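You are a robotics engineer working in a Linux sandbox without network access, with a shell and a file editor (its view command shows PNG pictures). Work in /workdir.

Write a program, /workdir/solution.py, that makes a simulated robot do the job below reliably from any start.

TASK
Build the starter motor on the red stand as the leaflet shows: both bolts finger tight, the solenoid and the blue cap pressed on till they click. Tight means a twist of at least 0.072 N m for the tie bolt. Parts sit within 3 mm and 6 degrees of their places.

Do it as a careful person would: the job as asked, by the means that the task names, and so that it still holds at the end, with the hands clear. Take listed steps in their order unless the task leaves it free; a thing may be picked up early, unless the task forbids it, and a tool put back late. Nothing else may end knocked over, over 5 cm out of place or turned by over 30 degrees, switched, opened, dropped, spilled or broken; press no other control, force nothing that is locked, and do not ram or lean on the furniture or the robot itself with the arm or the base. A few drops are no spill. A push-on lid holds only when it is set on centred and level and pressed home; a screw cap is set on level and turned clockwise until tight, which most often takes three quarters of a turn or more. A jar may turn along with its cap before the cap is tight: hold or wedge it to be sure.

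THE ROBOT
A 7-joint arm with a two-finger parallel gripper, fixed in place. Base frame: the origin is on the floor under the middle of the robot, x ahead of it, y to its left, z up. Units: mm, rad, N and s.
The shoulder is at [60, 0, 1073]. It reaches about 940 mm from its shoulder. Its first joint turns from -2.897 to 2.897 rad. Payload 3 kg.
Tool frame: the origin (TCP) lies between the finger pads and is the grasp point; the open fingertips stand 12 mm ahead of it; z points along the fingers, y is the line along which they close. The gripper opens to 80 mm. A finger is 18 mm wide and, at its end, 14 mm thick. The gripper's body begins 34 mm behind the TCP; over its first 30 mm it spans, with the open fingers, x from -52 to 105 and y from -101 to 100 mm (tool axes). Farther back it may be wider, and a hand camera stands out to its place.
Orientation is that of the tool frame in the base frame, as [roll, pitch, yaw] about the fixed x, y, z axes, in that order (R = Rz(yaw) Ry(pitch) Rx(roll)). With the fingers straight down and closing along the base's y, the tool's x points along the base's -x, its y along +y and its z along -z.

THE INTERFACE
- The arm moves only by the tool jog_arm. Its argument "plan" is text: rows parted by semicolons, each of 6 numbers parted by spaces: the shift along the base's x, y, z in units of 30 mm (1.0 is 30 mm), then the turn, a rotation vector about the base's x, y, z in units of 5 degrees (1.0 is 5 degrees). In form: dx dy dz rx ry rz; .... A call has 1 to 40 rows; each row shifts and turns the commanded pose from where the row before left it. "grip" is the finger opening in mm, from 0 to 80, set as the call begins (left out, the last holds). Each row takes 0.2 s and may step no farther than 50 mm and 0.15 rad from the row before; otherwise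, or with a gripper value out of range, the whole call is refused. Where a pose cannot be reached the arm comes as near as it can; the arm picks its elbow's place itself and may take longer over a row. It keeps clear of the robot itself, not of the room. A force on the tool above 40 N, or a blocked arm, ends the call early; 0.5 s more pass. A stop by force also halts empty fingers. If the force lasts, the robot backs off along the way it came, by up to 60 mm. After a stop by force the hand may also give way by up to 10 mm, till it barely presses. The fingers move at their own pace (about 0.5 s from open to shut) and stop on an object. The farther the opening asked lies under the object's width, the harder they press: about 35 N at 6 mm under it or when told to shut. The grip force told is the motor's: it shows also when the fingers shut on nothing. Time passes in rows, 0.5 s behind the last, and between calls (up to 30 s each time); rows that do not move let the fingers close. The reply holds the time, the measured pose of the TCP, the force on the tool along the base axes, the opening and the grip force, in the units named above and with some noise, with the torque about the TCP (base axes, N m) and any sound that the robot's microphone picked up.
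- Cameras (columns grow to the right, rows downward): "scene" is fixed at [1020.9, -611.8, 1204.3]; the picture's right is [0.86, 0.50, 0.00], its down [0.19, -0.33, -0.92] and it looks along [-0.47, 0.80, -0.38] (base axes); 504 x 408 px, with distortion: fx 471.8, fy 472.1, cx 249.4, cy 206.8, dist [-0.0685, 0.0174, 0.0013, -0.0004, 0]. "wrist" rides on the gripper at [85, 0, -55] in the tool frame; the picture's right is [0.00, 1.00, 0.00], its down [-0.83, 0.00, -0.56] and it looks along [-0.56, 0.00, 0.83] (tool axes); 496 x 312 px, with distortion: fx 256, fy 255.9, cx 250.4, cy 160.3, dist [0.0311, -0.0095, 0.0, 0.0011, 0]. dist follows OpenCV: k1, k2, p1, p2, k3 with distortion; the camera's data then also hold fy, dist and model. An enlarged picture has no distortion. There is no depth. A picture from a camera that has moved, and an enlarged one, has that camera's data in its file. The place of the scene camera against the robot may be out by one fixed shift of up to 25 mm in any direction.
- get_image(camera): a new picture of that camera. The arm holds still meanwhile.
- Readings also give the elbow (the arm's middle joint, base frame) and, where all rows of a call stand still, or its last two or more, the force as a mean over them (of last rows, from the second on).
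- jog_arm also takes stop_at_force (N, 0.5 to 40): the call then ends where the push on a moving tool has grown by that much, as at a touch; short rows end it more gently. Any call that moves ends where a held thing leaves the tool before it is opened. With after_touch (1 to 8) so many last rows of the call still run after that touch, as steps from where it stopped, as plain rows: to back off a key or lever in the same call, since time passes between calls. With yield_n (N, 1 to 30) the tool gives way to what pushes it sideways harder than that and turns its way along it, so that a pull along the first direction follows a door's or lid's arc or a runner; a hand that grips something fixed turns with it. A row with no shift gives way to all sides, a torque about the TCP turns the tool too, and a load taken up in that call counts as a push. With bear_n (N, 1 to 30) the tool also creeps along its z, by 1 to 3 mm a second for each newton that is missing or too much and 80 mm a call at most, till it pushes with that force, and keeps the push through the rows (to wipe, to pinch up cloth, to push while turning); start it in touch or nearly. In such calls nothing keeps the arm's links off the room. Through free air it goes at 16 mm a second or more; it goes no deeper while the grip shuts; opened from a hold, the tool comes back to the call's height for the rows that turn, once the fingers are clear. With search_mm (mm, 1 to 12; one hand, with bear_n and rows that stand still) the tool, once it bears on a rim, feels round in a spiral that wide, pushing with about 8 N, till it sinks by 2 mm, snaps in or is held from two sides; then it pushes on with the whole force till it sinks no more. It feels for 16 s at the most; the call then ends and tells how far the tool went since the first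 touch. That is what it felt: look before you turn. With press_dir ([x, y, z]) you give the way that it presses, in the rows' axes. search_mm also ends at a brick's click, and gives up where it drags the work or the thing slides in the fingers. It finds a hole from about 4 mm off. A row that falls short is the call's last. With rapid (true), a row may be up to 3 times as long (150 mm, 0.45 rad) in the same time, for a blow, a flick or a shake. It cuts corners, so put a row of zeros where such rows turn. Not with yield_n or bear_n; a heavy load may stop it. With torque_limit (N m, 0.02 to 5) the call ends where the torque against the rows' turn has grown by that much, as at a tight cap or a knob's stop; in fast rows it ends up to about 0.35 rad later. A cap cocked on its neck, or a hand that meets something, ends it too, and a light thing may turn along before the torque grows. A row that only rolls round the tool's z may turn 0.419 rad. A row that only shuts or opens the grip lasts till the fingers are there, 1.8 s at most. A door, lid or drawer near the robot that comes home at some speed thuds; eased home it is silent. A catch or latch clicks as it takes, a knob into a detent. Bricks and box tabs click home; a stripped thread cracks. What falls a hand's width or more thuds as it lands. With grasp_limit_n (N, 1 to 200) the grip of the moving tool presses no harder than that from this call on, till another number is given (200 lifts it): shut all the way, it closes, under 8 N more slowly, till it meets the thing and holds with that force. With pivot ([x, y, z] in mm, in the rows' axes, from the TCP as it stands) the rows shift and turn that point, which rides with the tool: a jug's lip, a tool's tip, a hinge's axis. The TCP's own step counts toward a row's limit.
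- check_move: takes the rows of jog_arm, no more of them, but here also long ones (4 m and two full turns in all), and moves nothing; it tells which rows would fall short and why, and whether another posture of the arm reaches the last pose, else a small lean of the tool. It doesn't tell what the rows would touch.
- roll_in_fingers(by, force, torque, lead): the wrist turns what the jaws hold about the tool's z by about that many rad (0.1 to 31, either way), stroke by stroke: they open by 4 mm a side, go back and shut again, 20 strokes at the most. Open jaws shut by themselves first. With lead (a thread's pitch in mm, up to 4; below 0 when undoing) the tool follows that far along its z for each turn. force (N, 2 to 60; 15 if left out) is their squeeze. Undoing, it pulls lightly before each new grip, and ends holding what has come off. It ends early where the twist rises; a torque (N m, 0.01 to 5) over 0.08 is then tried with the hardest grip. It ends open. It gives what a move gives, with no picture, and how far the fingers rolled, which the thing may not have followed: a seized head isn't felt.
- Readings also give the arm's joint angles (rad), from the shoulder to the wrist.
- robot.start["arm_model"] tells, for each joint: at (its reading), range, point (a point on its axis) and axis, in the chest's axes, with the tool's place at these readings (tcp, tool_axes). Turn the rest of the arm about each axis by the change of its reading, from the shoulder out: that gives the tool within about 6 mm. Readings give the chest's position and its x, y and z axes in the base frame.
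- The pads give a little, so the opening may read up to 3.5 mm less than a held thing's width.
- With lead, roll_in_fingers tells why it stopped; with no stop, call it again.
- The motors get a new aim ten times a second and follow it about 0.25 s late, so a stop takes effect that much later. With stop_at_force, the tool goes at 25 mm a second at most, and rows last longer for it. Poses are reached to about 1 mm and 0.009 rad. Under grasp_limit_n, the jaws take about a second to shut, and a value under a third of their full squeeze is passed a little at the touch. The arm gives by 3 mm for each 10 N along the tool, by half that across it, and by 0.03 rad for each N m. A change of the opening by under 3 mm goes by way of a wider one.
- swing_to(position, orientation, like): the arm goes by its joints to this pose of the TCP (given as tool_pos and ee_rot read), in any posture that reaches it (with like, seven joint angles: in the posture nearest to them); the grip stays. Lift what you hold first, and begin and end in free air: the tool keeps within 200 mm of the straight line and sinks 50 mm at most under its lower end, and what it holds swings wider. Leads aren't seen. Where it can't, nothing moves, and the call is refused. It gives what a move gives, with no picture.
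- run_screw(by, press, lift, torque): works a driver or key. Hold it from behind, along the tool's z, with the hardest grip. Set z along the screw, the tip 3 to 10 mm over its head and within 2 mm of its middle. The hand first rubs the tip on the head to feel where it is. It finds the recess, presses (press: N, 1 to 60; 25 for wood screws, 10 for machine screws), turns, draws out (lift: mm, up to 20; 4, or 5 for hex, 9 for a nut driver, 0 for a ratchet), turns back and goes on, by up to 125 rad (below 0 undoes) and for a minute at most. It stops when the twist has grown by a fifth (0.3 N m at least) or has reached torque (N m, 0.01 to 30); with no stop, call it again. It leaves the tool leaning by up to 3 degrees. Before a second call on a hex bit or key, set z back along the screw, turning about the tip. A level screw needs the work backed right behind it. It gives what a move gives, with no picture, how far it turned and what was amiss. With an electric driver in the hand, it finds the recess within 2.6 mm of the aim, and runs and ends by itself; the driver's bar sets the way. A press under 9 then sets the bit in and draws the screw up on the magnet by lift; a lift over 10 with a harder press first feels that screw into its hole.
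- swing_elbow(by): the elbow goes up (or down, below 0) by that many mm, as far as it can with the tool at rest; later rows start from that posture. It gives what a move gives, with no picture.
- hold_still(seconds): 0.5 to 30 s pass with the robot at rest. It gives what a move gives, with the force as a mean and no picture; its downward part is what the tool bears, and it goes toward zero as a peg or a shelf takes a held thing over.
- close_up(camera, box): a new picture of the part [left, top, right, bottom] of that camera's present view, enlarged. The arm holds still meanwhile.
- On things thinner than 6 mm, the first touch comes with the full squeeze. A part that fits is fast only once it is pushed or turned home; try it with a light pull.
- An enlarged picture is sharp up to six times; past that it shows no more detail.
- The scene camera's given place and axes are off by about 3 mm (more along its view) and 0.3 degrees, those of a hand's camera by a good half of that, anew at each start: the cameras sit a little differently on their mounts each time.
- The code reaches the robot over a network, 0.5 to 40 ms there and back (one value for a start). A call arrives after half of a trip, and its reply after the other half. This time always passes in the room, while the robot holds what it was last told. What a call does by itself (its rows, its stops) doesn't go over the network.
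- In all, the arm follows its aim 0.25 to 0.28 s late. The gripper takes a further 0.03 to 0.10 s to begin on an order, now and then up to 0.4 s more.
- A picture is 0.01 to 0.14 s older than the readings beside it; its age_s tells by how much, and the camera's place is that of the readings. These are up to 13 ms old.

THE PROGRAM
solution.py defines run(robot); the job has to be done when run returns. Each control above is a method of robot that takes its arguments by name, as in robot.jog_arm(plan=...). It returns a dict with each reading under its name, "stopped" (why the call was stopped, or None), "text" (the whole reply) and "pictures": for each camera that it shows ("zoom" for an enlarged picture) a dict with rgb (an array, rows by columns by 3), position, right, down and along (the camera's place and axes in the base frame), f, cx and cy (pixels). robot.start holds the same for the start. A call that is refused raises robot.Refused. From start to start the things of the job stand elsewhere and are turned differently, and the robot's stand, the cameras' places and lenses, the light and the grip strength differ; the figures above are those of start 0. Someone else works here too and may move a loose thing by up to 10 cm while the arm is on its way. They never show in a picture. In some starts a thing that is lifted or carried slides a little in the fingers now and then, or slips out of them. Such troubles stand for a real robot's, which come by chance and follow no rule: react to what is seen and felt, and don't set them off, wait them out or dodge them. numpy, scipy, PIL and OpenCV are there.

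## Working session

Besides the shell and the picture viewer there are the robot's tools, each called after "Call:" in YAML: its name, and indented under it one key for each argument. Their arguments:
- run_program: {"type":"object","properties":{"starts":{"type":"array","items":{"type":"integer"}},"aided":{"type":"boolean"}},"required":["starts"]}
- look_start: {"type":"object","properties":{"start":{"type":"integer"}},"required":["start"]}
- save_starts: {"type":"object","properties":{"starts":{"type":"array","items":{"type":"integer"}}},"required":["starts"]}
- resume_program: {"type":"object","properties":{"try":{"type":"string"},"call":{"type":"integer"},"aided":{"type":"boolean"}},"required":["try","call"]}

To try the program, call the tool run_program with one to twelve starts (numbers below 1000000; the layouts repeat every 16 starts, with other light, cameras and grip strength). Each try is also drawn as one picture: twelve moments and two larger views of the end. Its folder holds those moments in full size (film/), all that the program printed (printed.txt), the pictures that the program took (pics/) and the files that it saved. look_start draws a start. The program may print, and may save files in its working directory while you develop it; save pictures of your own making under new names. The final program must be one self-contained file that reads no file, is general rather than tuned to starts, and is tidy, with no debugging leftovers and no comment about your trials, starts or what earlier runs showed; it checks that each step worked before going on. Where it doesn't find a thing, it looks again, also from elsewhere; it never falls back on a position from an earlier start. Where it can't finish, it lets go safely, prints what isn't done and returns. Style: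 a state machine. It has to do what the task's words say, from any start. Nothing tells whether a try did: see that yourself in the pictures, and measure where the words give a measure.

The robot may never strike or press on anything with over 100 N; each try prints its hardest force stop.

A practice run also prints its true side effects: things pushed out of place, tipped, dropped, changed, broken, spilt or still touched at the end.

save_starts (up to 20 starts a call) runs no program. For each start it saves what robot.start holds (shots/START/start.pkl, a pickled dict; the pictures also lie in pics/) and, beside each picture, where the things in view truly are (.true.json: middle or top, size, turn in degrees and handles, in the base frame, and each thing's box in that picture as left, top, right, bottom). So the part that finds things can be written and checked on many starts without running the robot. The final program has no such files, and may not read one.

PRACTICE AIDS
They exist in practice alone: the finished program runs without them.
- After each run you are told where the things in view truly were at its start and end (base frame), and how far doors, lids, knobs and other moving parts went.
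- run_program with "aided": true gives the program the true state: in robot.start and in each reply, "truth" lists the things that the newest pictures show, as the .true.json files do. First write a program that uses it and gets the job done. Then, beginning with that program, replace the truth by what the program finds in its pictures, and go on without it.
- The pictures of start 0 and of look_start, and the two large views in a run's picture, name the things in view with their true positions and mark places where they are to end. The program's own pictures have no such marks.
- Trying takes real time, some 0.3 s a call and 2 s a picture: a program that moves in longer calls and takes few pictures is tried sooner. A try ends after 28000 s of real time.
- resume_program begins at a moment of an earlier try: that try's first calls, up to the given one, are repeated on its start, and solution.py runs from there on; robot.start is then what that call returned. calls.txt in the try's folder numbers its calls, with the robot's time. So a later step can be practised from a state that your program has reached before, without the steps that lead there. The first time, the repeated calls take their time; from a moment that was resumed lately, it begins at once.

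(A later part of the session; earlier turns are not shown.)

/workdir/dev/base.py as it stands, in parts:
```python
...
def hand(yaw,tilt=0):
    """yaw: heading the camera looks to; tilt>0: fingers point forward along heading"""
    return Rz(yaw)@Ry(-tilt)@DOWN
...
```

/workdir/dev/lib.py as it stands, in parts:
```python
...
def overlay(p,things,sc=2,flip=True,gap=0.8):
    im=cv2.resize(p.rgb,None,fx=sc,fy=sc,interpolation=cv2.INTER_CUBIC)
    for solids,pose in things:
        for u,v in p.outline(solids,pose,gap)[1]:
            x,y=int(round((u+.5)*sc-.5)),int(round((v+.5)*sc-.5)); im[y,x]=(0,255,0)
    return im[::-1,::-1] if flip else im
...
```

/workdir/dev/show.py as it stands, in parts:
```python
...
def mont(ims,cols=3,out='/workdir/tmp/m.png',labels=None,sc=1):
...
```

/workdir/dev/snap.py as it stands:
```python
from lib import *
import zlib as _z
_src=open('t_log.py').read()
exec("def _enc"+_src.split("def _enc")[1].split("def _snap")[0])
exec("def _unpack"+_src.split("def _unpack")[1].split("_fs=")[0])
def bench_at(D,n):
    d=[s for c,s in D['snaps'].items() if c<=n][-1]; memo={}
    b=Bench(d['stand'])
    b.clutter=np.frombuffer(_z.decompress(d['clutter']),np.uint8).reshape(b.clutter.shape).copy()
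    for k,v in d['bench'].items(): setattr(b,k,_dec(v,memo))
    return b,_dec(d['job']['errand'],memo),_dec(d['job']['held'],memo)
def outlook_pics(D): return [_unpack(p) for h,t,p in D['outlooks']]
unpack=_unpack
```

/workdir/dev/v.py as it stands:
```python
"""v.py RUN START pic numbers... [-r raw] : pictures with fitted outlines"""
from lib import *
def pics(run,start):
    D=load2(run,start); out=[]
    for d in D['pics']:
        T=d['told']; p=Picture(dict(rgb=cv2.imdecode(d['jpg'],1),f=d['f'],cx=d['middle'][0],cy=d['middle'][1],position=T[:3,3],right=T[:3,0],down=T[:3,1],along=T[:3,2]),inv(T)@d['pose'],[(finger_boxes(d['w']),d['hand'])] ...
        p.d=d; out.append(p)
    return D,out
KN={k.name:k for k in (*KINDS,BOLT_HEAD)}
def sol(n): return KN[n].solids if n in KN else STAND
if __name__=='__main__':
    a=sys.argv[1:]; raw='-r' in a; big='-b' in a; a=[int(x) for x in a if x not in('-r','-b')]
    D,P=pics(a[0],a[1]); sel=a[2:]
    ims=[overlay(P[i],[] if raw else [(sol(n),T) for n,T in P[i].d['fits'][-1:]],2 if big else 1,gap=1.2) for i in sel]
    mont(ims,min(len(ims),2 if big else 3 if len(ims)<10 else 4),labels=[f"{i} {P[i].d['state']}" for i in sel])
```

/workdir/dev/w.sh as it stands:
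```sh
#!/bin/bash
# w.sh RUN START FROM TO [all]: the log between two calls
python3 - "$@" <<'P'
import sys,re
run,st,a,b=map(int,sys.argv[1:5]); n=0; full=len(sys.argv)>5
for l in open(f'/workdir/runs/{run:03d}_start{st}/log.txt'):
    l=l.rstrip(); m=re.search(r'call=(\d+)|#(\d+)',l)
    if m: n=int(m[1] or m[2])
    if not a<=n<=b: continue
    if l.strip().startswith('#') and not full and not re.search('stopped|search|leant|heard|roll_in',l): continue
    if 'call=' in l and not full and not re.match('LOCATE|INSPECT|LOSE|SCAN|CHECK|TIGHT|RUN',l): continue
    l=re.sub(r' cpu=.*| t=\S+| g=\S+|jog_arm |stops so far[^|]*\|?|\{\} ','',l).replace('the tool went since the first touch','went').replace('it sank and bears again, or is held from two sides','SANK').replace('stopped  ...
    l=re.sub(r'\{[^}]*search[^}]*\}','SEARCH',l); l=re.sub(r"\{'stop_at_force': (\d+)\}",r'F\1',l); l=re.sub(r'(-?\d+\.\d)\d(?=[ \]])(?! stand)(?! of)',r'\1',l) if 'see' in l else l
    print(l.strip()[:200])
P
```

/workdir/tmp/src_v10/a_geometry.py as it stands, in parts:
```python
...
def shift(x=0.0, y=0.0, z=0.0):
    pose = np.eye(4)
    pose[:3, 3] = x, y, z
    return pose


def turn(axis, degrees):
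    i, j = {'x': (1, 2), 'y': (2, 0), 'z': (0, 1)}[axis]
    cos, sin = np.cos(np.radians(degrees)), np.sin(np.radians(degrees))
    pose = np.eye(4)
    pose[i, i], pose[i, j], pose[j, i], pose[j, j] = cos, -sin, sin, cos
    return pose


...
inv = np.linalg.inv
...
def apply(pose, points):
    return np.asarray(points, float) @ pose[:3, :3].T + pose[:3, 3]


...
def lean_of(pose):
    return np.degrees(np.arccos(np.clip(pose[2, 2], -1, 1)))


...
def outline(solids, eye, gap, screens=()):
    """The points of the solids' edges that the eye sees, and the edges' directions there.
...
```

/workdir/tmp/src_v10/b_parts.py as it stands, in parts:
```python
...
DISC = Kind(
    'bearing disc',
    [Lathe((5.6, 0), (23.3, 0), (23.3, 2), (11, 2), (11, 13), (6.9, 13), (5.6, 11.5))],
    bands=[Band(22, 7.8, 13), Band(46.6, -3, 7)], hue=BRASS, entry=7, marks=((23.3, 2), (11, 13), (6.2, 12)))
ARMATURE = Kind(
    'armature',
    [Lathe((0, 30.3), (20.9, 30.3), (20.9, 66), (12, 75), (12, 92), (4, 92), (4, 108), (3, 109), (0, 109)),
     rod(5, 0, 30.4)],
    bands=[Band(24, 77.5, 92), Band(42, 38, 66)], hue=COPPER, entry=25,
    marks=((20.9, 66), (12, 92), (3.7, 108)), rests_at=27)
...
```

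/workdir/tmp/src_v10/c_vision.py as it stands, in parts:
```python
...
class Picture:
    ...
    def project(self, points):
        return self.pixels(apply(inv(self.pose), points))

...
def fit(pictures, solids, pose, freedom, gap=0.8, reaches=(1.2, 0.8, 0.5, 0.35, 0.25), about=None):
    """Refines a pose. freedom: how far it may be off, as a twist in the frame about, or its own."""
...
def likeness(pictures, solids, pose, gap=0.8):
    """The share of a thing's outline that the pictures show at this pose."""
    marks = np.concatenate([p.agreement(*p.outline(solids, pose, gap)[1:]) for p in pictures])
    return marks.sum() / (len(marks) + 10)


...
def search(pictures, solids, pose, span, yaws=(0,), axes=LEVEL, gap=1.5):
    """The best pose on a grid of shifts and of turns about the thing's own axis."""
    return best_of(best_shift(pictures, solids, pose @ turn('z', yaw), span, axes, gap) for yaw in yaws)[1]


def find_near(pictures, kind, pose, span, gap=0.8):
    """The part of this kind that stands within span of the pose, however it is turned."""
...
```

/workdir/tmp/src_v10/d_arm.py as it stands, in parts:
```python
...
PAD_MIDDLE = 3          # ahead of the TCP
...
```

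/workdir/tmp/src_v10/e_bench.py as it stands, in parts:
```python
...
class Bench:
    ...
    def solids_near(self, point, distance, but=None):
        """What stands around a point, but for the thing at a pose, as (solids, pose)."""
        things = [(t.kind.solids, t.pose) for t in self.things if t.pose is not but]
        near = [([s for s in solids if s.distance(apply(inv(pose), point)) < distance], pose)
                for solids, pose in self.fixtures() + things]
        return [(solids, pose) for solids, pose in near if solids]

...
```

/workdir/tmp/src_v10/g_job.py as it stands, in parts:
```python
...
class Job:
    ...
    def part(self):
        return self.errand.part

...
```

```bash
cd /workdir; for f in runs/0[34]*/log.txt; do awk -v f=$f '/^[A-Z_]+ .*call=/{st=$1" "$2} st=="INSERT armature" && /search_mm/{match($0,/p=\[[^]]*\]/); p=substr($0,RSTART,RLENGTH); match($0,/touch: \[[^]]*\]/); print f,$1,p,substr($0,RSTART,RLENGTH)}' $f; done | cut -c6- | sed 's/.log.txt//' ; dev/w.sh 48 195 288 298 a | cut -c1-170; dev/w.sh 48 197 512 524 a | cut -c1-170 | grep -v see; cd dev; python3 v.py 48 195 57 58 60 62
```

```text
030_start71 #331 p=[420.8, 540.3, 891.8] touch: [-3.4, 2.8, -24.1]
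031_start83 #271 p=[493.0, 468.3, 926.9] touch: [2.1, -1.4, -0.5]
036_start110 #280 p=[630.8, 86.9, 930.5] touch: [1.7, 1.4, 0.1]
036_start110 #290 p=[632.1, 85.9, 930.3] touch: [2.5, 0.9, 0.1]
036_start111 #350 p=[682.7, 37.0, 926.7] touch: [2.7, 1.6, -0.3]
036_start117 #284 p=[419.3, 402.1, 931.2] touch: [-0.2, 2.6, -1.0]
037_start122 #281 p=[457.8, 434.4, 956.6] touch: [2.3, 1.4, -1.5]
037_start122 #285 p=[455.8, 434.4, 955.5] touch: [-2.3, 0.9, -1.2]
037_start122 #289 p=[456.4, 435.9, 954.4] touch: [1.6, 1.4, -0.9]
037_start122 #299 p=[457.7, 434.2, 954.4] touch: [1.6, 1.8, -0.7]
037_start122 #309 p=[456.3, 436.8, 953.1] touch: [-0.4, 3.4, -0.9]
037_start122 #319 p=[457.0, 434.9, 952.8] touch: [1.6, 2.1, -0.7]
037_start122 #323 p=[455.6, 434.7, 952.3] touch: [-2.7, 0.7, -0.7]
037_start127 #269 p=[677.3, 29.3, 951.8] touch: [0.3, -2.8, -0.2]
037_start127 #278 p=[677.4, 29.9, 951.4] touch: [0.8, -2.5, -0.2]
037_start127 #288 p=[676.3, 30.7, 951.5] touch: [0.1, -2.4, 0.0]
037_start127 #298 p=[676.6, 30.0, 951.4] touch: [0.1, -2.8, -0.1]
040_start149 #305 p=[420.9, 401.5, 928.4] touch: [-1.3, 1.4, -24.1]
042_start158 #283 p=[629.4, 86.5, 956.6] touch: [0.7, 2.8, -0.6]
043_start176 #378 p=[599.1, 296.6, 971.1] touch: [0.3, 2.3, -0.7]
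048_start195 #297 p=[490.0, 471.8, 951.2] touch: [-1.7, 2.3, -0.7]
048_start195 #307 p=[490.0, 471.2, 950.8] touch: [-0.4, 1.9, -0.4]
048_start195 #317 p=[493.2, 470.7, 950.7] touch: [2.7, 1.0, -0.4]
048_start195 #326 p=[490.5, 471.7, 950.4] touch: [-0.4, 2.7, -0.5]
048_start197 #523 p=[418.3, 402.0, 953.0] touch: [-2.1, 1.6, -0.7]
048_start197 #533 p=[418.2, 400.9, 952.8] touch: [-1.7, 0.7, -0.4]
048_start197 #543 p=[421.3, 401.2, 952.5] touch: [1.4, 1.9, -0.5]
048_start197 #553 p=[418.7, 401.3, 952.3] touch: [-1.6, 1.1, -0.3]
#288 8 t=589.4 p=[335.5, 716.9, 884.7] F=[-0.3, -0.2, -4.6] w=23.8
CARRY armature call=288
#289 34 t=598.2 p=[489.1, 470.6, 966.9] F=[0.3, -0.5, -4.6] w=23.8
#290 4 t=599.6 p=[490.2, 470.6, 961.2] F=[-0.6, -0.9, -4.9] w=23.8
CHECK_GRIP armature call=290
see [58] 0.51 stand[-1.0 0.3 131.0 0.1 -0.2 -29.8] grip[-1.3 0.7 1.0 0.1 0.1 0.0]
see [58] 0.51 stand[-1.0 0.3 131.0 0.1 -0.2 -29.8] grip[-1.3 0.7 1.0 0.1 0.1 0.0]
INSERT armature call=291
#292 4 t=601.0 p=[490.5, 469.8, 957.7] F=[-0.2, 0.5, -4.2] w=23.8
#293 4 t=602.4 p=[490.8, 469.0, 956.9] F=[0.3, -0.2, -6.0] w=23.8
#294 24 F8 p=[491.5, 469.7, 951.8] F=[0.4, 0.3, -2.6] w=23.8 row 11: TOUCH
#295 6 t=606.8 p=[491.7, 469.7, 951.7] F=[1.3, -0.5, 5.1] w=23.8
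#296 5 t=608.3 p=[491.6, 469.6, 951.8] F=[2.0, 1.4, 0.4] w=23.8
#297 4 SEARCH p=[490.0, 471.8, 951.2] F=[-0.4, -0.1, 3.5] w=23.5 went: [-1.7, 2.3, -0.7]
#298 5 t=626.5 p=[489.9, 472.2, 958.9] F=[-0.1, 0.1, -4.5] w=23.5
AGAIN the part would not go in
CHECK_GRIP armature call=298
see [59] 0.47 stand[-2.9 1.0 128.6 -0.1 -0.0 -30.0] grip[-1.3 0.7 1.1 0.1 0.1 0.0]
see [59] 0.47 stand[-2.9 1.0 128.6 -0.1 -0.0 -30.0] grip[-1.3 0.7 1.1 0.1 0.1 0.0]
#512 8 t=1461.9 p=[220.4, 598.9, 882.7] F=[-0.4, 0.4, -4.9] w=24.1
CARRY armature call=512
#513 28 t=1469.7 p=[423.1, 399.7, 965.5] F=[0.0, 0.2, -5.4] w=24.1
#514 4 t=1471.1 p=[422.9, 400.2, 959.0] F=[-0.4, 0.4, -4.6] w=24.1
CHECK_GRIP armature call=514
INSERT armature call=515
#516 4 t=1475.9 p=[420.9, 401.0, 958.6] F=[-0.5, 0.2, -5.6] w=24.1
#517 4 t=1477.2 p=[421.1, 400.0, 958.0] F=[-0.6, -1.2, -5.4] w=24.1
#518 4 t=1478.6 p=[421.2, 398.9, 957.5] F=[-0.4, 0.2, -5.1] w=24.1
#519 4 t=1479.9 p=[420.3, 399.1, 957.5] F=[-0.5, -0.3, -4.8] w=24.1
#520 24 F8 p=[419.7, 399.8, 953.8] F=[0.5, 0.3, -1.4] w=24.0 row 9: TOUCH
#521 6 t=1484.0 p=[420.2, 400.6, 953.7] F=[0.3, 0.2, 2.9] w=24.0
#522 5 t=1485.5 p=[420.1, 400.6, 953.7] F=[-0.6, 1.4, 0.3] w=24.0
#523 4 SEARCH p=[418.3, 402.0, 953.0] F=[1.2, -1.4, 3.1] w=23.7 went: [-2.1, 1.6, -0.7]
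#524 5 t=1503.8 p=[417.1, 402.3, 960.2] F=[-0.5, -0.1, -4.8] w=23.7
AGAIN the part would not go in
CHECK_GRIP armature call=524
```

View /workdir/tmp/m.png

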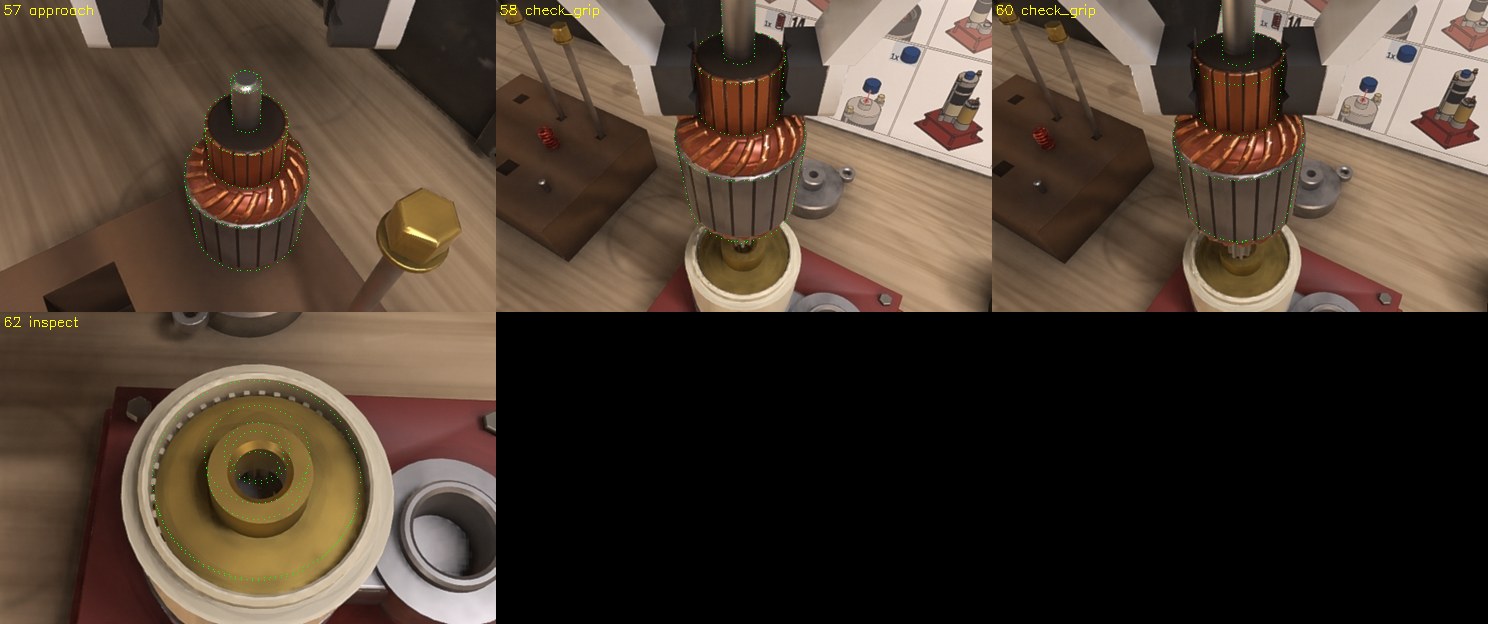

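```bash
cd /workdir/dev; cat v.py | head -30; cat > r7.py <<'E'
from v import *
from snap import bench_at
ims=[]
for run,st,I in ((48,195,(58,59,60,61)),(48,197,(98,99,100,101,143)),(48,195,(90,))):
    D,P=pics(run,st)
    for i in I:
        p=P[i]; b,e,_=bench_at(D,p.d['n']-1); T=p.d['fits'][-1][1]; disc=b.fitted[-1]
        e.part.pose=T
        p.screens+=b.solids_near(disc.middle,130,disc.pose)
        s=find_near([p],DISC,disc.pose,5)
        print(st,i,round(s.score,2),'disc',apply(inv(b.stand),s.pose[:3,3]).round(1),'before',apply(inv(b.stand),disc.pose[:3,3]).round(1),'n',len(p.outline(DISC.solids,s.pose,0.8)[0]),'toolx',(inv(b.stand)@p.d['hand'])[:3,0].round(2))
        im=overlay(p,[(ARMATURE.solids,T),(DISC.solids,s.pose)],4,gap=1.2)
        c=(p.project(disc.middle+(0,0,8))*4).astype(int); im=np.pad(im,((300,300),(300,300),(0,0)))
        c=np.clip(c,0,(1984,1248)); ims.append(im[c[1]+300-170:c[1]+300+170,c[0]+300-190:c[0]+300+190])
mont(ims[:8],4)
E
python3 r7.py
```

```text
"""v.py RUN START pic numbers... [-r raw] : pictures with fitted outlines"""
from lib import *
def pics(run,start):
    D=load2(run,start); out=[]
    for d in D['pics']:
        T=d['told']; p=Picture(dict(rgb=cv2.imdecode(d['jpg'],1),f=d['f'],cx=d['middle'][0],cy=d['middle'][1],position=T[:3,3],right=T[:3,0],down=T[:3,1],along=T[:3,2]),inv(T)@d['pose'],[(finger_boxes(d['w']),d['hand'])] if d['hand'] is not None else [])
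        p.d=d; out.append(p)
    return D,out
KN={k.name:k for k in (*KINDS,BOLT_HEAD)}
def sol(n): return KN[n].solids if n in KN else STAND
if __name__=='__main__':
    a=sys.argv[1:]; raw='-r' in a; big='-b' in a; a=[int(x) for x in a if x not in('-r','-b')]
    D,P=pics(a[0],a[1]); sel=a[2:]
    ims=[overlay(P[i],[] if raw else [(sol(n),T) for n,T in P[i].d['fits'][-1:]],2 if big else 1,gap=1.2) for i in sel]
    mont(ims,min(len(ims),2 if big else 3 if len(ims)<10 else 4),labels=[f"{i} {P[i].d['state']}" for i in sel])
195 58 0.71 disc [ -0.5   1.2 109.8] before [ -0.5   1.1 109.8] n 250 toolx [ 0.5  -0.86  0.  ]
195 59 0.46 disc [ -0.3  -1.3 109.8] before [ -0.5   1.1 109.8] n 228 toolx [ 0.5  -0.87 -0.  ]
195 60 0.38 disc [  0.7  -0.8 109.8] before [ -0.5   1.1 109.8] n 226 toolx [ 0.49 -0.87 -0.  ]
195 61 0.39 disc [  0.8  -1.  109.8] before [ -0.5   1.1 109.8] n 219 toolx [ 0.48 -0.87 -0.  ]
197 98 0.48 disc [ -0.4  -0.7 109.6] before [ -0.6  -0.6 109.6] n 209 toolx [ 0.5  -0.87 -0.  ]
197 99 0.49 disc [  0.2  -1.1 109.6] before [ -0.6  -0.6 109.6] n 225 toolx [ 0.5  -0.87 -0.  ]
197 100 0.53 disc [  0.1  -0.9 109.6] before [ -0.6  -0.6 109.6] n 223 toolx [ 0.49 -0.87  0.  ]
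197 101 0.46 disc [  0.5  -1.3 109.6] before [ -0.6  -0.6 109.6] n 222 toolx [ 0.49 -0.87 -0.  ]
197 143 0.7 disc [ -2.3  -3.7 109.8] before [  0.1  -1.2 109.8] n 80 toolx [ 0.14  0.31 -0.94]
195 90 0.69 disc [ -4.    0.2 109.6] before [ -1.1   0.8 109.6] n 28 toolx [ 0.42  0.03 -0.91]
```

View /workdir/tmp/m.png

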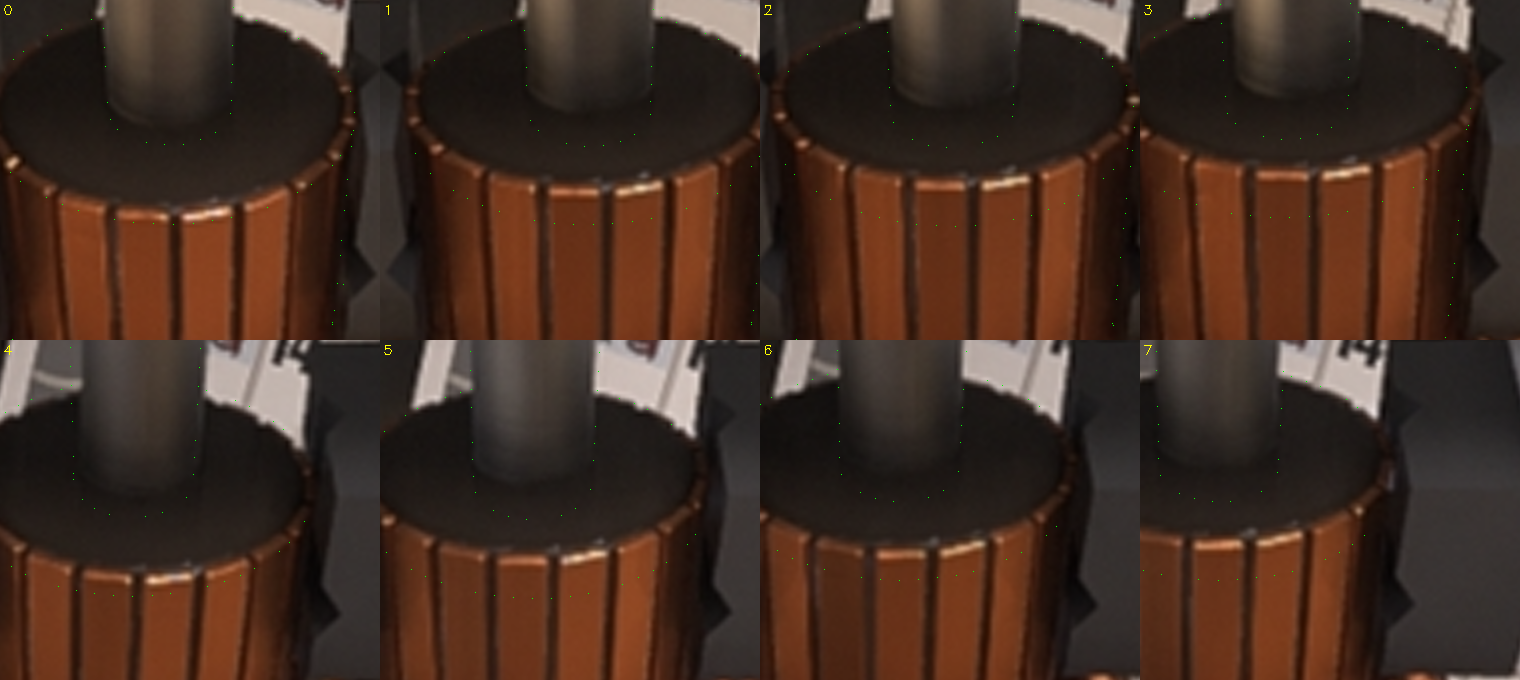

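```bash
cd /workdir/dev; sed -n 150,214p ../src/c_vision.py; sed -n 359,395p ../src/c_vision.py; grep -n -A14 "def overlay" lib.py; python3 v.py 48 195 58 60 -b; cp ../tmp/m.png ../tmp/m1.png;  python3 v.py 48 197 98 100 -b; python3 -c "
import cv2,numpy as np
a,b=cv2.imread('../tmp/m1.png'),cv2.imread('../tmp/m.png'); print(a.shape)
w=a.shape[1]//2
cv2.imwrite('../tmp/m.png',cv2.resize(np.hstack([x[:,k*w+w//2-180:k*w+w//2+180] for x in (a,b) for k in (0,1)]),None,fx=1.3,fy=1.3))"
```

```text
        weights = here ** 2 / (here ** 2 + 0.025 ** 2) * (merit[best] > 0)
        return offsets[best[1]] + np.clip(fraction, -1, 1), weights


def edge_equations(picture, solids, pose, reach, gap):
    """Normal equations for the twist of a thing, in its own frame, that lays it on the edges."""
    points, pixels, normals = picture.outline(solids, pose, gap)
    if len(points) < 10:
        return np.zeros((6, 6)), np.zeros(6)
    scale = picture.scale_at(apply(pose, points)).mean()
    reach = max(reach * scale, 1.2)
    offsets, weights = picture.nearest_edges(pixels, normals, reach)
    weights = weights / (1 + (offsets / (0.7 * reach)) ** 2) ** 2
    nudges = np.diag([1e-2] * 3 + [1e-4] * 3)
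    rates = np.column_stack([
        ((picture.project(apply(pose @ twist(nudge), points)) - pixels) * normals).sum(1) / nudge.sum()
        for nudge in nudges])
    return rates.T @ (rates * weights[:, None]) / 20, rates.T @ (offsets * weights) / 20


def fit(pictures, solids, pose, freedom, gap=0.8, reaches=(1.2, 0.8, 0.5, 0.35, 0.25), about=None):
    """Refines a pose. freedom: how far it may be off, as a twist in the frame about, or its own."""
    stiffness = 1 / (np.array(freedom, float) ** 2 + 1e-12)
    link = np.eye(6) if about is None else twist_map(inv(pose) @ about)
    moved = np.zeros(6)
    for reach in reaches:
        a, b = map(sum, zip(*(edge_equations(picture, solids, pose, reach, gap) for picture in pictures)))
        step = np.linalg.solve(link.T @ a @ link + np.diag(stiffness), link.T @ b - stiffness * moved)
        moved += step
        pose = pose @ twist(link @ step)
    return pose


def likeness(pictures, solids, pose, gap=0.8):
    """The share of a thing's outline that the pictures show at this pose."""
    marks = np.concatenate([p.agreement(*p.outline(solids, pose, gap)[1:]) for p in pictures])
    return marks.sum() / (len(marks) + 10)


def least_likeness(pictures, solids, pose):
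    """The likeness of the edges in the direction that shows worst, which no straight edge can feign."""
    shares, counts = [], []
    for picture in pictures:
        _, pixels, normals = picture.outline(solids, pose, 0.8)
        lacking = max(0.4 * len(picture.outline(solids, pose, 0.8, whole=True)[0]) - len(pixels), 10)
        shown = normals.T * picture.agreement(pixels, normals) @ normals
        shares.append(linalg.eigvalsh(shown, normals.T @ normals + lacking / 2 * np.eye(2))[0])
        counts.append(len(pixels) + 10)
    return np.average(shares, weights=counts)


LEVEL = np.eye(3)[:2]


def best_shift(pictures, solids, pose, span, axes=LEVEL, gap=1.5):
    """The best pose on a grid of shifts along two axes, and before it its score."""
    steps = np.linspace(-span, span, max(21, int(span)) if span > 3 else 9 if span else 1)
    shifts = np.array(list(itertools.product(steps, steps))) @ axes
    total, count = np.zeros(len(shifts)), 10
    for picture in pictures:
        points, _, normals = picture.outline(solids, pose, gap)
        blur = picture.scale_at(pose[:3, 3]) * span / len(steps)
        pixels = picture.project(apply(pose, points) + shifts[:, None])
        total, count = total + picture.agreement(pixels, normals, blur).sum(1), count + len(points)
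    return total.max() / count, shift(*shifts[total.argmax()]) @ pose
def find_in_hand(pictures, part, hand):
    """The pose of a part in the fingers, in which it may have spun, slid down, swung or cocked."""
    kind, up, across = part.kind, np.array([0.0, 0.0, 1.0]), hand[:3, 1]
    yaws = np.arange(-12, 13, 3) if kind.period and kind is not CAN else (0,)
    if kind is BOLT:
        yaws = np.arange(-30, 30, 6)
    spin = 0.03 * bool(kind.period)
    pose = search(pictures, kind.solids, shift(z=-5) @ part.pose, 7, yaws, np.array([up, 0.2 * across]))
    pose = fit(pictures, kind.solids, pose, (0.5, 0.5, 0.5, 0.01, 0.01, spin), about=shift(*hand[:3, 3]))
    found = [(likeness(pictures, kind.solids, pose), pose)]
    if found[0][0] < 0.42 or norm((pose - part.pose)[:3, 3]) > 3:
        moves = [shift(z=-slid) @ hand @ turn('y', tilt)
                 for tilt in np.arange(-60, 60, min(4, 150 / kind.height)) for slid in (2, 19)]
        moves += [hand @ turn('x', roll) for roll in np.arange(-13.5, 14, 1.5) if kind is not BOLT]
        axes = np.array([up, 0.6 * np.cross(across, up)])
        guesses = [best_shift(pictures, kind.solids, move @ inv(hand) @ part.pose, 9, axes) for move in moves]
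        for _, pose in heapq.nlargest(4, guesses, key=itemgetter(0)):
            pose = search(pictures, kind.solids, pose, 0, yaws)
            pose = fit(pictures, kind.solids, pose, (1, 1, 1, 0.02, 0.04, 0.02), about=hand)
            swing, aside = lean_of(inv(part.pose) @ pose), norm((pose @ inv(part.pose) @ hand - hand)[:2, 3])
            doubt = 0.05 + 0.006 * min(swing, 30) + 0.04 * max(aside - swing / 2, 0)
            found.append((likeness(pictures, kind.solids, pose) - doubt, pose))
    return best_of(found)[1]


def find_tip(pictures, held):
    """The pose of a bolt in the hand, swung about the pads till its shaft ends where the pictures show it to."""
    pads, shaft = shift(z=PAD_MIDDLE), BOLT.solids[2:]

    def shown(pose):
        return sum((picture.agreement(*picture.outline(shaft, pose, 0.3)[1:], 1) - 0.2).sum() for picture in pictures)

    for axis, span, step in (('x', 1, 0.03), ('y', 7, 0.08)):
        held = max((pads @ turn(axis, tilt) @ inv(pads) @ held for tilt in np.arange(-span, span, step)), key=shown)
    return held


5:def overlay(p,things,sc=2,flip=True,gap=0.8):
6-    im=cv2.resize(p.rgb,None,fx=sc,fy=sc,interpolation=cv2.INTER_CUBIC)
7-    for solids,pose in things:
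8-        for u,v in p.outline(solids,pose,gap)[1]:
9-            x,y=int(round((u+.5)*sc-.5)),int(round((v+.5)*sc-.5)); im[y,x]=(0,255,0)
10-    return im[::-1,::-1] if flip else im
11-def six(T): return np.r_[T[:3,3],np.degrees(Rotation.from_matrix(T[:3,:3]).as_rotvec())]
12-def refine_shape(P,solids,poses,reach=0.6,skip=(),tie=True):
13-    """returns new solids with each lathe vertex refitted"""
14-    if not isinstance(poses,list): poses=[poses]*len(P)
15-    O=[p.outline(solids,T,0.5) for p,T in zip(P,poses)]
16-    M=[]
17-    for p,T,(pts,px,n) in zip(P,poses,O):
18-        if len(pts)<5: continue
19-        sc=p.scale_at(apply(T,pts)).mean(); re=max(reach*sc,1.2)
(624, 1984, 3)
```

View /workdir/tmp/m.png

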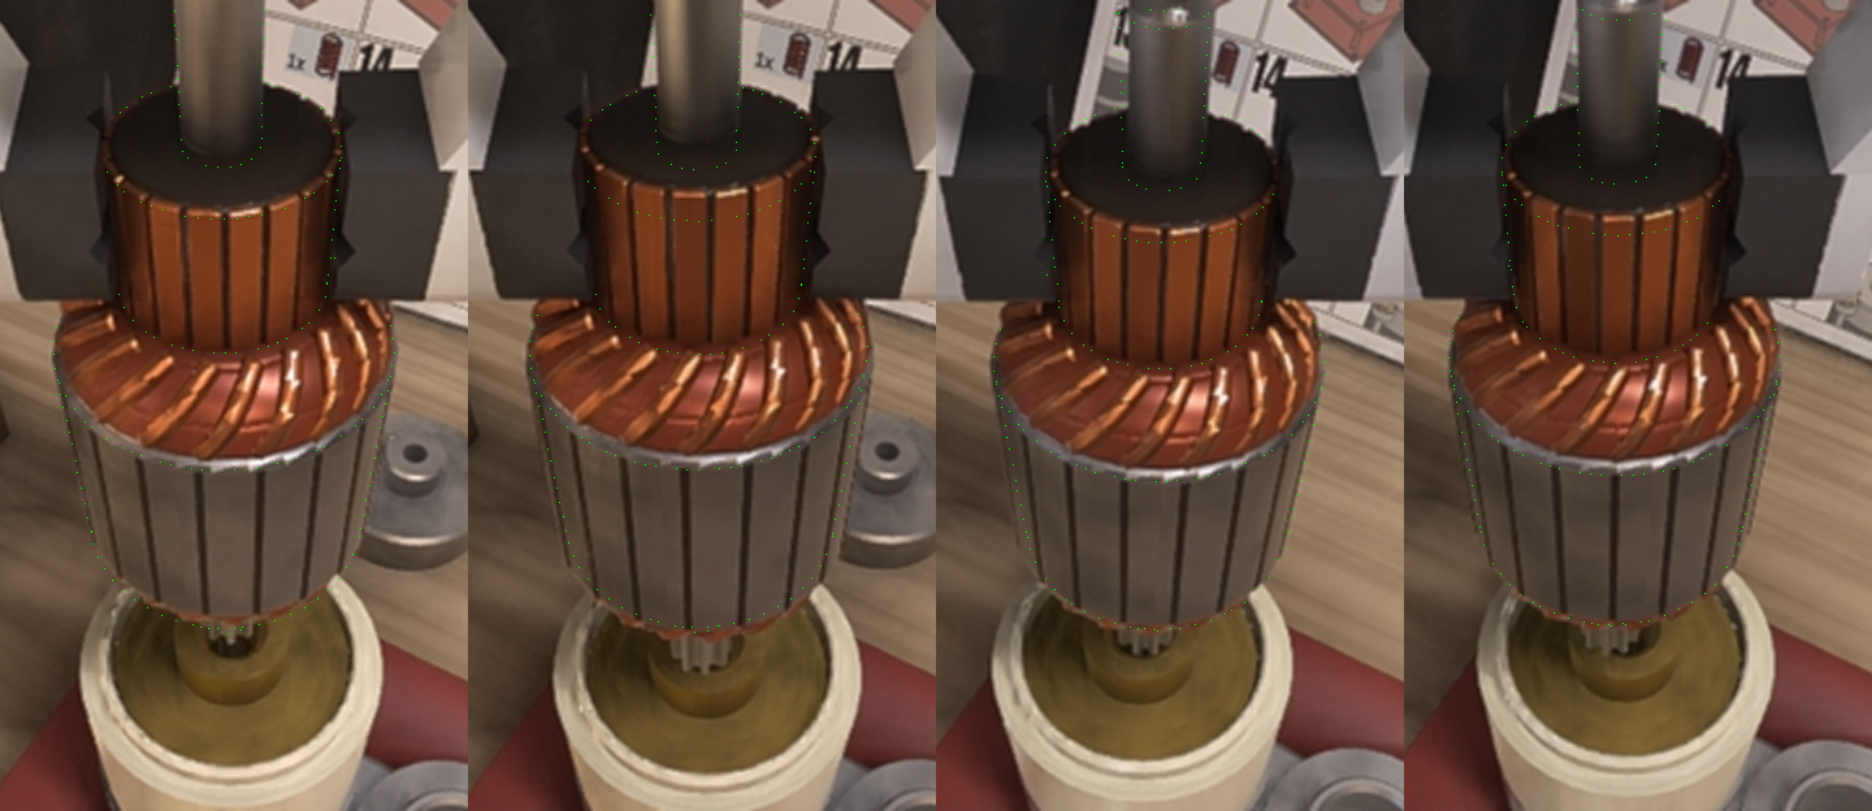

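```bash
cd /workdir/dev; cat > r8.py <<'E'
"""r8.py KIND RUN...: the tilt in the fingers by a fine search"""
from v import *
from snap import bench_at
import re
name=sys.argv[1]; K=KN[name]
for a in sys.argv[2:]:
  run=int(a.split('/')[0]); 
  for f in sorted(glob.glob(f'/workdir/runs/{run:03d}_start{a.split("/")[1] if "/" in a else "*"}/log.txt')):
    st=int(re.search(r'start(\d+)',f)[1]); D,P=pics(run,st)
    for i,p in enumerate(P):
        if p.d['state']!='check_grip' or p.d['fits'][-1][0]!=name: continue
        T=p.d['fits'][-1][1]; hand=p.d['hand']; l0=likeness([p],K.solids,T)
        pads=hand@shift(z=PAD_MIDDLE); up=np.array([0,0,1.]); R=[]
        for tilt in np.arange(-6,6.1,1.5):
            q=pads@turn('y',tilt)@inv(pads)@T
            q=search([p],K.solids,q,2.5,(0,),np.array([up,np.cross(hand[:3,1],up)]))
            q=fit([p],K.solids,q,(1,1,1,0.02,0.04,0.0),about=hand)
            R.append((likeness([p],K.solids,q),q))
        R.sort(key=lambda r:-r[0]); s=''
        for l,q in R[:3]:
            d=inv(hand)[:3,:3]@(q-T)[:3,3]; rv=np.degrees(Rotation.from_matrix((inv(hand)@q@inv(T)@hand)[:3,:3]).as_rotvec())
            s+=f' | {l:.2f} ty {rv[1]:.1f} tx {rv[0]:.1f} tip {d.round(1)}'
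        print(st,i,f'lean {180-lean_of(hand):.0f} {l0:.2f}',s,flush=True)
E
(timeout 280 python3 r8.py armature 47 37/122 37/127 > ../tmp/r8a.txt 2>&1 &) ; timeout 280 python3 r8.py armature 48 > ../tmp/r8b.txt 2>&1; sleep 5; cat ../tmp/r8b.txt ../tmp/r8a.txt | cut -c1-150
```

```text
188 58 lean 0 0.54  | 0.58 ty -1.1 tx 0.0 tip [-1.8  0.  -0.2] | 0.57 ty -3.7 tx -0.5 tip [-6.2  0.9  1. ] | 0.57 ty -2.9 tx 0.1 tip [-2.  -0.2 -2.6]
189 44 lean 0 0.49  | 0.57 ty -0.8 tx -0.2 tip [-1.9  0.3  2.4] | 0.57 ty 1.0 tx -0.1 tip [-0.9  0.3  2.6] | 0.56 ty -0.0 tx -0.4 tip [-2.4  0.7  2.6]
190 40 lean 0 0.53  | 0.59 ty 1.4 tx 0.2 tip [-0.5 -0.1  2.4] | 0.59 ty 2.0 tx 0.1 tip [ 0.3 -0.1  2.4] | 0.57 ty 0.0 tx -0.1 tip [-2.3  0.3  2. ]
190 58 lean 0 0.51  | 0.52 ty 0.6 tx 0.0 tip [-0.9 -0.   1.7] | 0.52 ty 1.6 tx 0.1 tip [-0.1 -0.1  1.2] | 0.52 ty -0.9 tx -0.0 tip [-1.5  0.1  0.5]
191 47 lean 0 0.50  | 0.55 ty -3.0 tx -0.3 tip [-5.8  0.5  1.5] | 0.53 ty 1.2 tx -0.2 tip [-0.6  0.4  0.6] | 0.52 ty -0.5 tx -0.2 tip [-3.   0.4  0.3]
192 57 lean 0 0.47  | 0.59 ty 1.2 tx 0.2 tip [-0.9 -0.2  1.8] | 0.57 ty 0.1 tx 0.1 tip [-2.1 -0.   1.4] | 0.57 ty -1.3 tx 0.0 tip [-3.2  0.1  0.1]
193 44 lean 0 0.52  | 0.58 ty 1.3 tx -0.2 tip [-0.6  0.5  2.7] | 0.56 ty -2.7 tx -0.0 tip [-4.7  0.   2.4] | 0.55 ty -1.5 tx 0.0 tip [-4.3  0.   2.7]
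194 56 lean 0 0.51  | 0.56 ty -1.1 tx -0.2 tip [-4.5  0.4  1.7] | 0.54 ty -0.2 tx 0.0 tip [-2.7 -0.   0.6] | 0.54 ty -2.7 tx -0.2 tip [-5.4  0.4  1.7]
195 58 lean 0 0.51  | 0.54 ty -1.4 tx 0.3 tip [-2.1 -0.4 -1.9] | 0.54 ty -2.4 tx 0.2 tip [-2.5 -0.4 -1.5] | 0.54 ty 1.5 tx 0.3 tip [-0.1 -0.5  0.8]
195 59 lean 0 0.47  | 0.52 ty 3.0 tx -0.0 tip [1.9 0.  0.7] | 0.52 ty 0.3 tx 0.0 tip [ 2.2 -0.1 -2.8] | 0.51 ty 4.6 tx 0.3 tip [ 4.6 -0.5 -0.2]
195 60 lean 0 0.48  | 0.54 ty 5.9 tx -0.3 tip [ 6.7  0.4 -0.7] | 0.52 ty 2.8 tx -0.4 tip [ 3.8  0.4 -2.4] | 0.51 ty 4.6 tx -0.5 tip [ 4.4  0.7 -0.2]
195 61 lean 0 0.43  | 0.53 ty 6.0 tx -0.3 tip [ 6.6  0.3 -0.4] | 0.53 ty 2.9 tx -0.4 tip [ 3.8  0.2 -2.4] | 0.51 ty 4.2 tx -0.4 tip [ 4.7  0.3 -1.3]
195 90 lean 65 0.41  | 0.42 ty -1.2 tx 0.3 tip [-1.5  0.1  3.4] | 0.41 ty -4.6 tx 0.6 tip [-5.2 -0.2  5.4] | 0.41 ty -6.0 tx 0.6 tip [-6.  -0.4  5.7]
196 44 lean 1 0.51  | 0.56 ty -1.9 tx 0.0 tip [-2.9 -0.1 -1.9] | 0.56 ty -0.0 tx 0.1 tip [-1.3 -0.2 -0.5] | 0.56 ty 1.1 tx 0.0 tip [-0.8 -0.1  0.6]
197 80 lean 0 0.51  | 0.60 ty 0.1 tx -0.2 tip [-2.3  0.5  1.3] | 0.60 ty 0.8 tx 0.0 tip [-1.4  0.1  1.3] | 0.55 ty -1.3 tx -0.2 tip [-2.5  0.3 -0.6]
197 98 lean 0 0.45  | 0.51 ty 1.3 tx -0.3 tip [ 0.6  0.3 -0.7] | 0.50 ty 2.7 tx -0.6 tip [2.8 0.7 1. ] | 0.49 ty 0.4 tx -0.4 tip [ 0.7  0.5 -2.4]
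197 99 lean 0 0.46  | 0.55 ty 5.2 tx -0.0 tip [ 5.5  0.1 -0.7] | 0.54 ty 3.4 tx -0.0 tip [ 4.   0.1 -0.1] | 0.53 ty 4.6 tx -0.0 tip [4.6 0.1 0.5]
197 100 lean 0 0.46  | 0.54 ty 4.2 tx -0.1 tip [ 3.9  0.2 -0.1] | 0.53 ty 1.9 tx -0.0 tip [ 2.2  0.1 -0.1] | 0.52 ty 3.3 tx -0.0 tip [3.  0.1 1. ]
197 101 lean 0 0.46  | 0.53 ty 3.7 tx 0.0 tip [3.7 0.1 0.5] | 0.53 ty 5.2 tx -0.1 tip [ 5.2  0.3 -0.3] | 0.50 ty 4.4 tx -0.0 tip [4.3 0.1 0.8]
197 143 lean 70 0.42  | 0.44 ty 3.8 tx 0.0 tip [ 3.3 -0.  -2.7] | 0.42 ty -3.9 tx 0.2 tip [ 0.7 -0.2  4.6] | 0.41 ty -3.2 tx 0.1 tip [ 1.  -0.2  4.1]
198 44 lean 0 0.55  | 0.61 ty 1.9 tx -0.2 tip [0.3 0.5 2.6] | 0.61 ty 2.4 tx -0.2 tip [1.  0.4 2.6] | 0.58 ty -0.6 tx -0.1 tip [-0.7  0.1  1.2]
199 44 lean 20 0.46  | 0.56 ty 1.1 tx 0.4 tip [-0.3 -0.3  2. ] | 0.55 ty 0.2 tx 0.5 tip [-1.  -0.4  1.5] | 0.52 ty 2.8 tx 0.6 tip [ 2.3 -0.6  1.1]
178 44 lean 0 0.55  | 0.58 ty -1.4 tx 0.4 tip [-2.1 -0.6 -0. ] | 0.56 ty 2.1 tx 0.3 tip [ 0.5 -0.3  2.7] | 0.56 ty -2.5 tx 0.3 tip [-1.8 -0.5 -1.9]
179 44 lean 0 0.48  | 0.54 ty 0.2 tx 0.2 tip [-1.4 -0.3  1.1] | 0.51 ty -1.5 tx -0.3 tip [-4.9  0.5  1.3] | 0.50 ty -2.9 tx -0.2 tip [-5.7  0.3  1.1]
180 44 lean 0 0.53  | 0.58 ty -1.8 tx 0.2 tip [-3.5 -0.4 -1.3] | 0.57 ty 1.1 tx 0.3 tip [-1.  -0.5  0.6] | 0.57 ty -0.5 tx 0.1 tip [-3.1 -0.3  0.2]
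181 29 lean 0 0.48  | 0.57 ty 0.9 tx -0.1 tip [-1.3  0.2  1.4] | 0.56 ty 0.5 tx -0.0 tip [-1.8  0.1  1.3] | 0.54 ty 2.0 tx -0.0 tip [0.4 0.1 1.3]
181 47 lean 0 0.55  | 0.59 ty 0.1 tx -0.1 tip [-1.   0.1  0.8] | 0.57 ty -0.9 tx -0.0 tip [-1.5 -0.  -0.1] | 0.56 ty 0.9 tx -0.2 tip [-0.8  0.2  2. ]
182 52 lean 0 0.50  | 0.56 ty 0.1 tx 0.1 tip [-1.1  0.   1.1] | 0.55 ty -2.7 tx -0.4 tip [-5.4  0.8  1.5] | 0.55 ty -1.0 tx 0.1 tip [-1.5 -0.1 -0.2]
183 57 lean 20 0.50  | 0.62 ty 1.9 tx -0.4 tip [1.  0.4 1.9] | 0.58 ty 0.0 tx -0.0 tip [-1.8 -0.2  2.7] | 0.58 ty 2.8 tx -0.3 tip [2.4 0.2 1.3]
184 43 lean 0 0.48  | 0.55 ty -0.8 tx -0.1 tip [-1.8  0.2  0.5] | 0.55 ty 0.1 tx 0.1 tip [-1.1 -0.3  1.2] | 0.52 ty 1.0 tx 0.1 tip [ 0.4 -0.2  1.1]
185 55 lean 0 0.53  | 0.57 ty 2.2 tx 0.2 tip [ 0.9 -0.3  2.5] | 0.56 ty -0.2 tx 0.0 tip [-2.1  0.   1.8] | 0.56 ty 1.5 tx 0.0 tip [-0.2 -0.   2.5]
186 44 lean 0 0.52  | 0.57 ty -0.9 tx -0.0 tip [-2.2 -0.   0.4] | 0.57 ty -0.1 tx -0.1 tip [-1.8  0.   1.2] | 0.53 ty 1.2 tx -0.0 tip [-0.6 -0.1  0.6]
187 69 lean 0 0.50  | 0.54 ty -2.3 tx -0.3 tip [-2.3  0.5 -1.4] | 0.52 ty -4.1 tx -0.1 tip [-3.8  0.1 -2.8] | 0.52 ty -1.3 tx -0.3 tip [-2.   0.5 -0.2
122 51 lean 0 0.59  | 0.63 ty -1.3 tx -0.2 tip [ 0.3  0.1 -1.3] | 0.58 ty 0.1 tx -0.2 tip [ 0.4  0.2 -0.4] | 0.58 ty 1.0 tx -0.2 tip [1.2 0.1 0.2]
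122 52 lean 0 0.45  | 0.55 ty 2.7 tx -0.2 tip [ 2.7  0.2 -0. ] | 0.55 ty 4.2 tx -0.2 tip [ 5.1  0.3 -0.6] | 0.53 ty 2.0 tx -0.1 tip [ 2.4  0.2 -0.7]
122 53 lean 0 0.43  | 0.57 ty 5.7 tx -0.4 tip [6.7 0.5 0.5] | 0.56 ty 4.4 tx -0.2 tip [ 6.4  0.4 -0.7] | 0.53 ty 1.8 tx -0.1 tip [ 5.1  0.2 -1.4]
122 54 lean 0 0.42  | 0.55 ty 5.8 tx -0.4 tip [ 7.4  0.5 -0.2] | 0.55 ty 2.6 tx -0.3 tip [ 5.4  0.4 -2.5] | 0.52 ty 4.6 tx -0.3 tip [ 6.7  0.5 -0.9]
122 68 lean 60 0.44  | 0.47 ty -1.4 tx 0.1 tip [-0.8  0.   0.4] | 0.46 ty -6.0 tx 0.3 tip [-4.9 -0.1  2.7] | 0.44 ty -4.6 tx 0.2 tip [-3.5 -0.   2. ]
127 47 lean 0 0.49  | 0.48 ty -2.9 tx -0.0 tip [-2.1  0.2 -0.8] | 0.48 ty 1.5 tx -0.3 tip [2.3 0.4 0.1] | 0.45 ty -0.1 tx -0.3 tip [-0.1  0.3  0.1]
127 48 lean 0 0.53  | 0.57 ty 0.2 tx -0.3 tip [ 2.4  0.5 -1.2] | 0.55 ty 3.0 tx -0.3 tip [3.  0.4 0.8] | 0.54 ty 1.8 tx -0.3 tip [ 2.8  0.6 -0.5]
127 49 lean 0 0.46  | 0.54 ty 4.1 tx -0.2 tip [ 6.   0.5 -0.5] | 0.52 ty 5.3 tx -0.3 tip [6.5 0.5 0.3] | 0.52 ty 1.6 tx -0.2 tip [ 3.8  0.5 -1.9]
127 50 lean 1 0.44  | 0.54 ty 2.8 tx -0.2 tip [ 6.1  0.3 -1.4] | 0.53 ty 5.5 tx -0.2 tip [6.9 0.3 0.1] | 0.53 ty -0.6 tx -0.2 tip [ 1.6  0.4 -1. ]
127 60 lean 60 0.31  | 0.42 ty -4.4 tx -0.2 tip [-0.5  0.2  4.8] | 0.40 ty -5.4 tx -0.2 tip [-1.2  0.2  5.4] | 0.39 ty -3.6 tx -0.1 tip [-0.3  0.1  4.
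```

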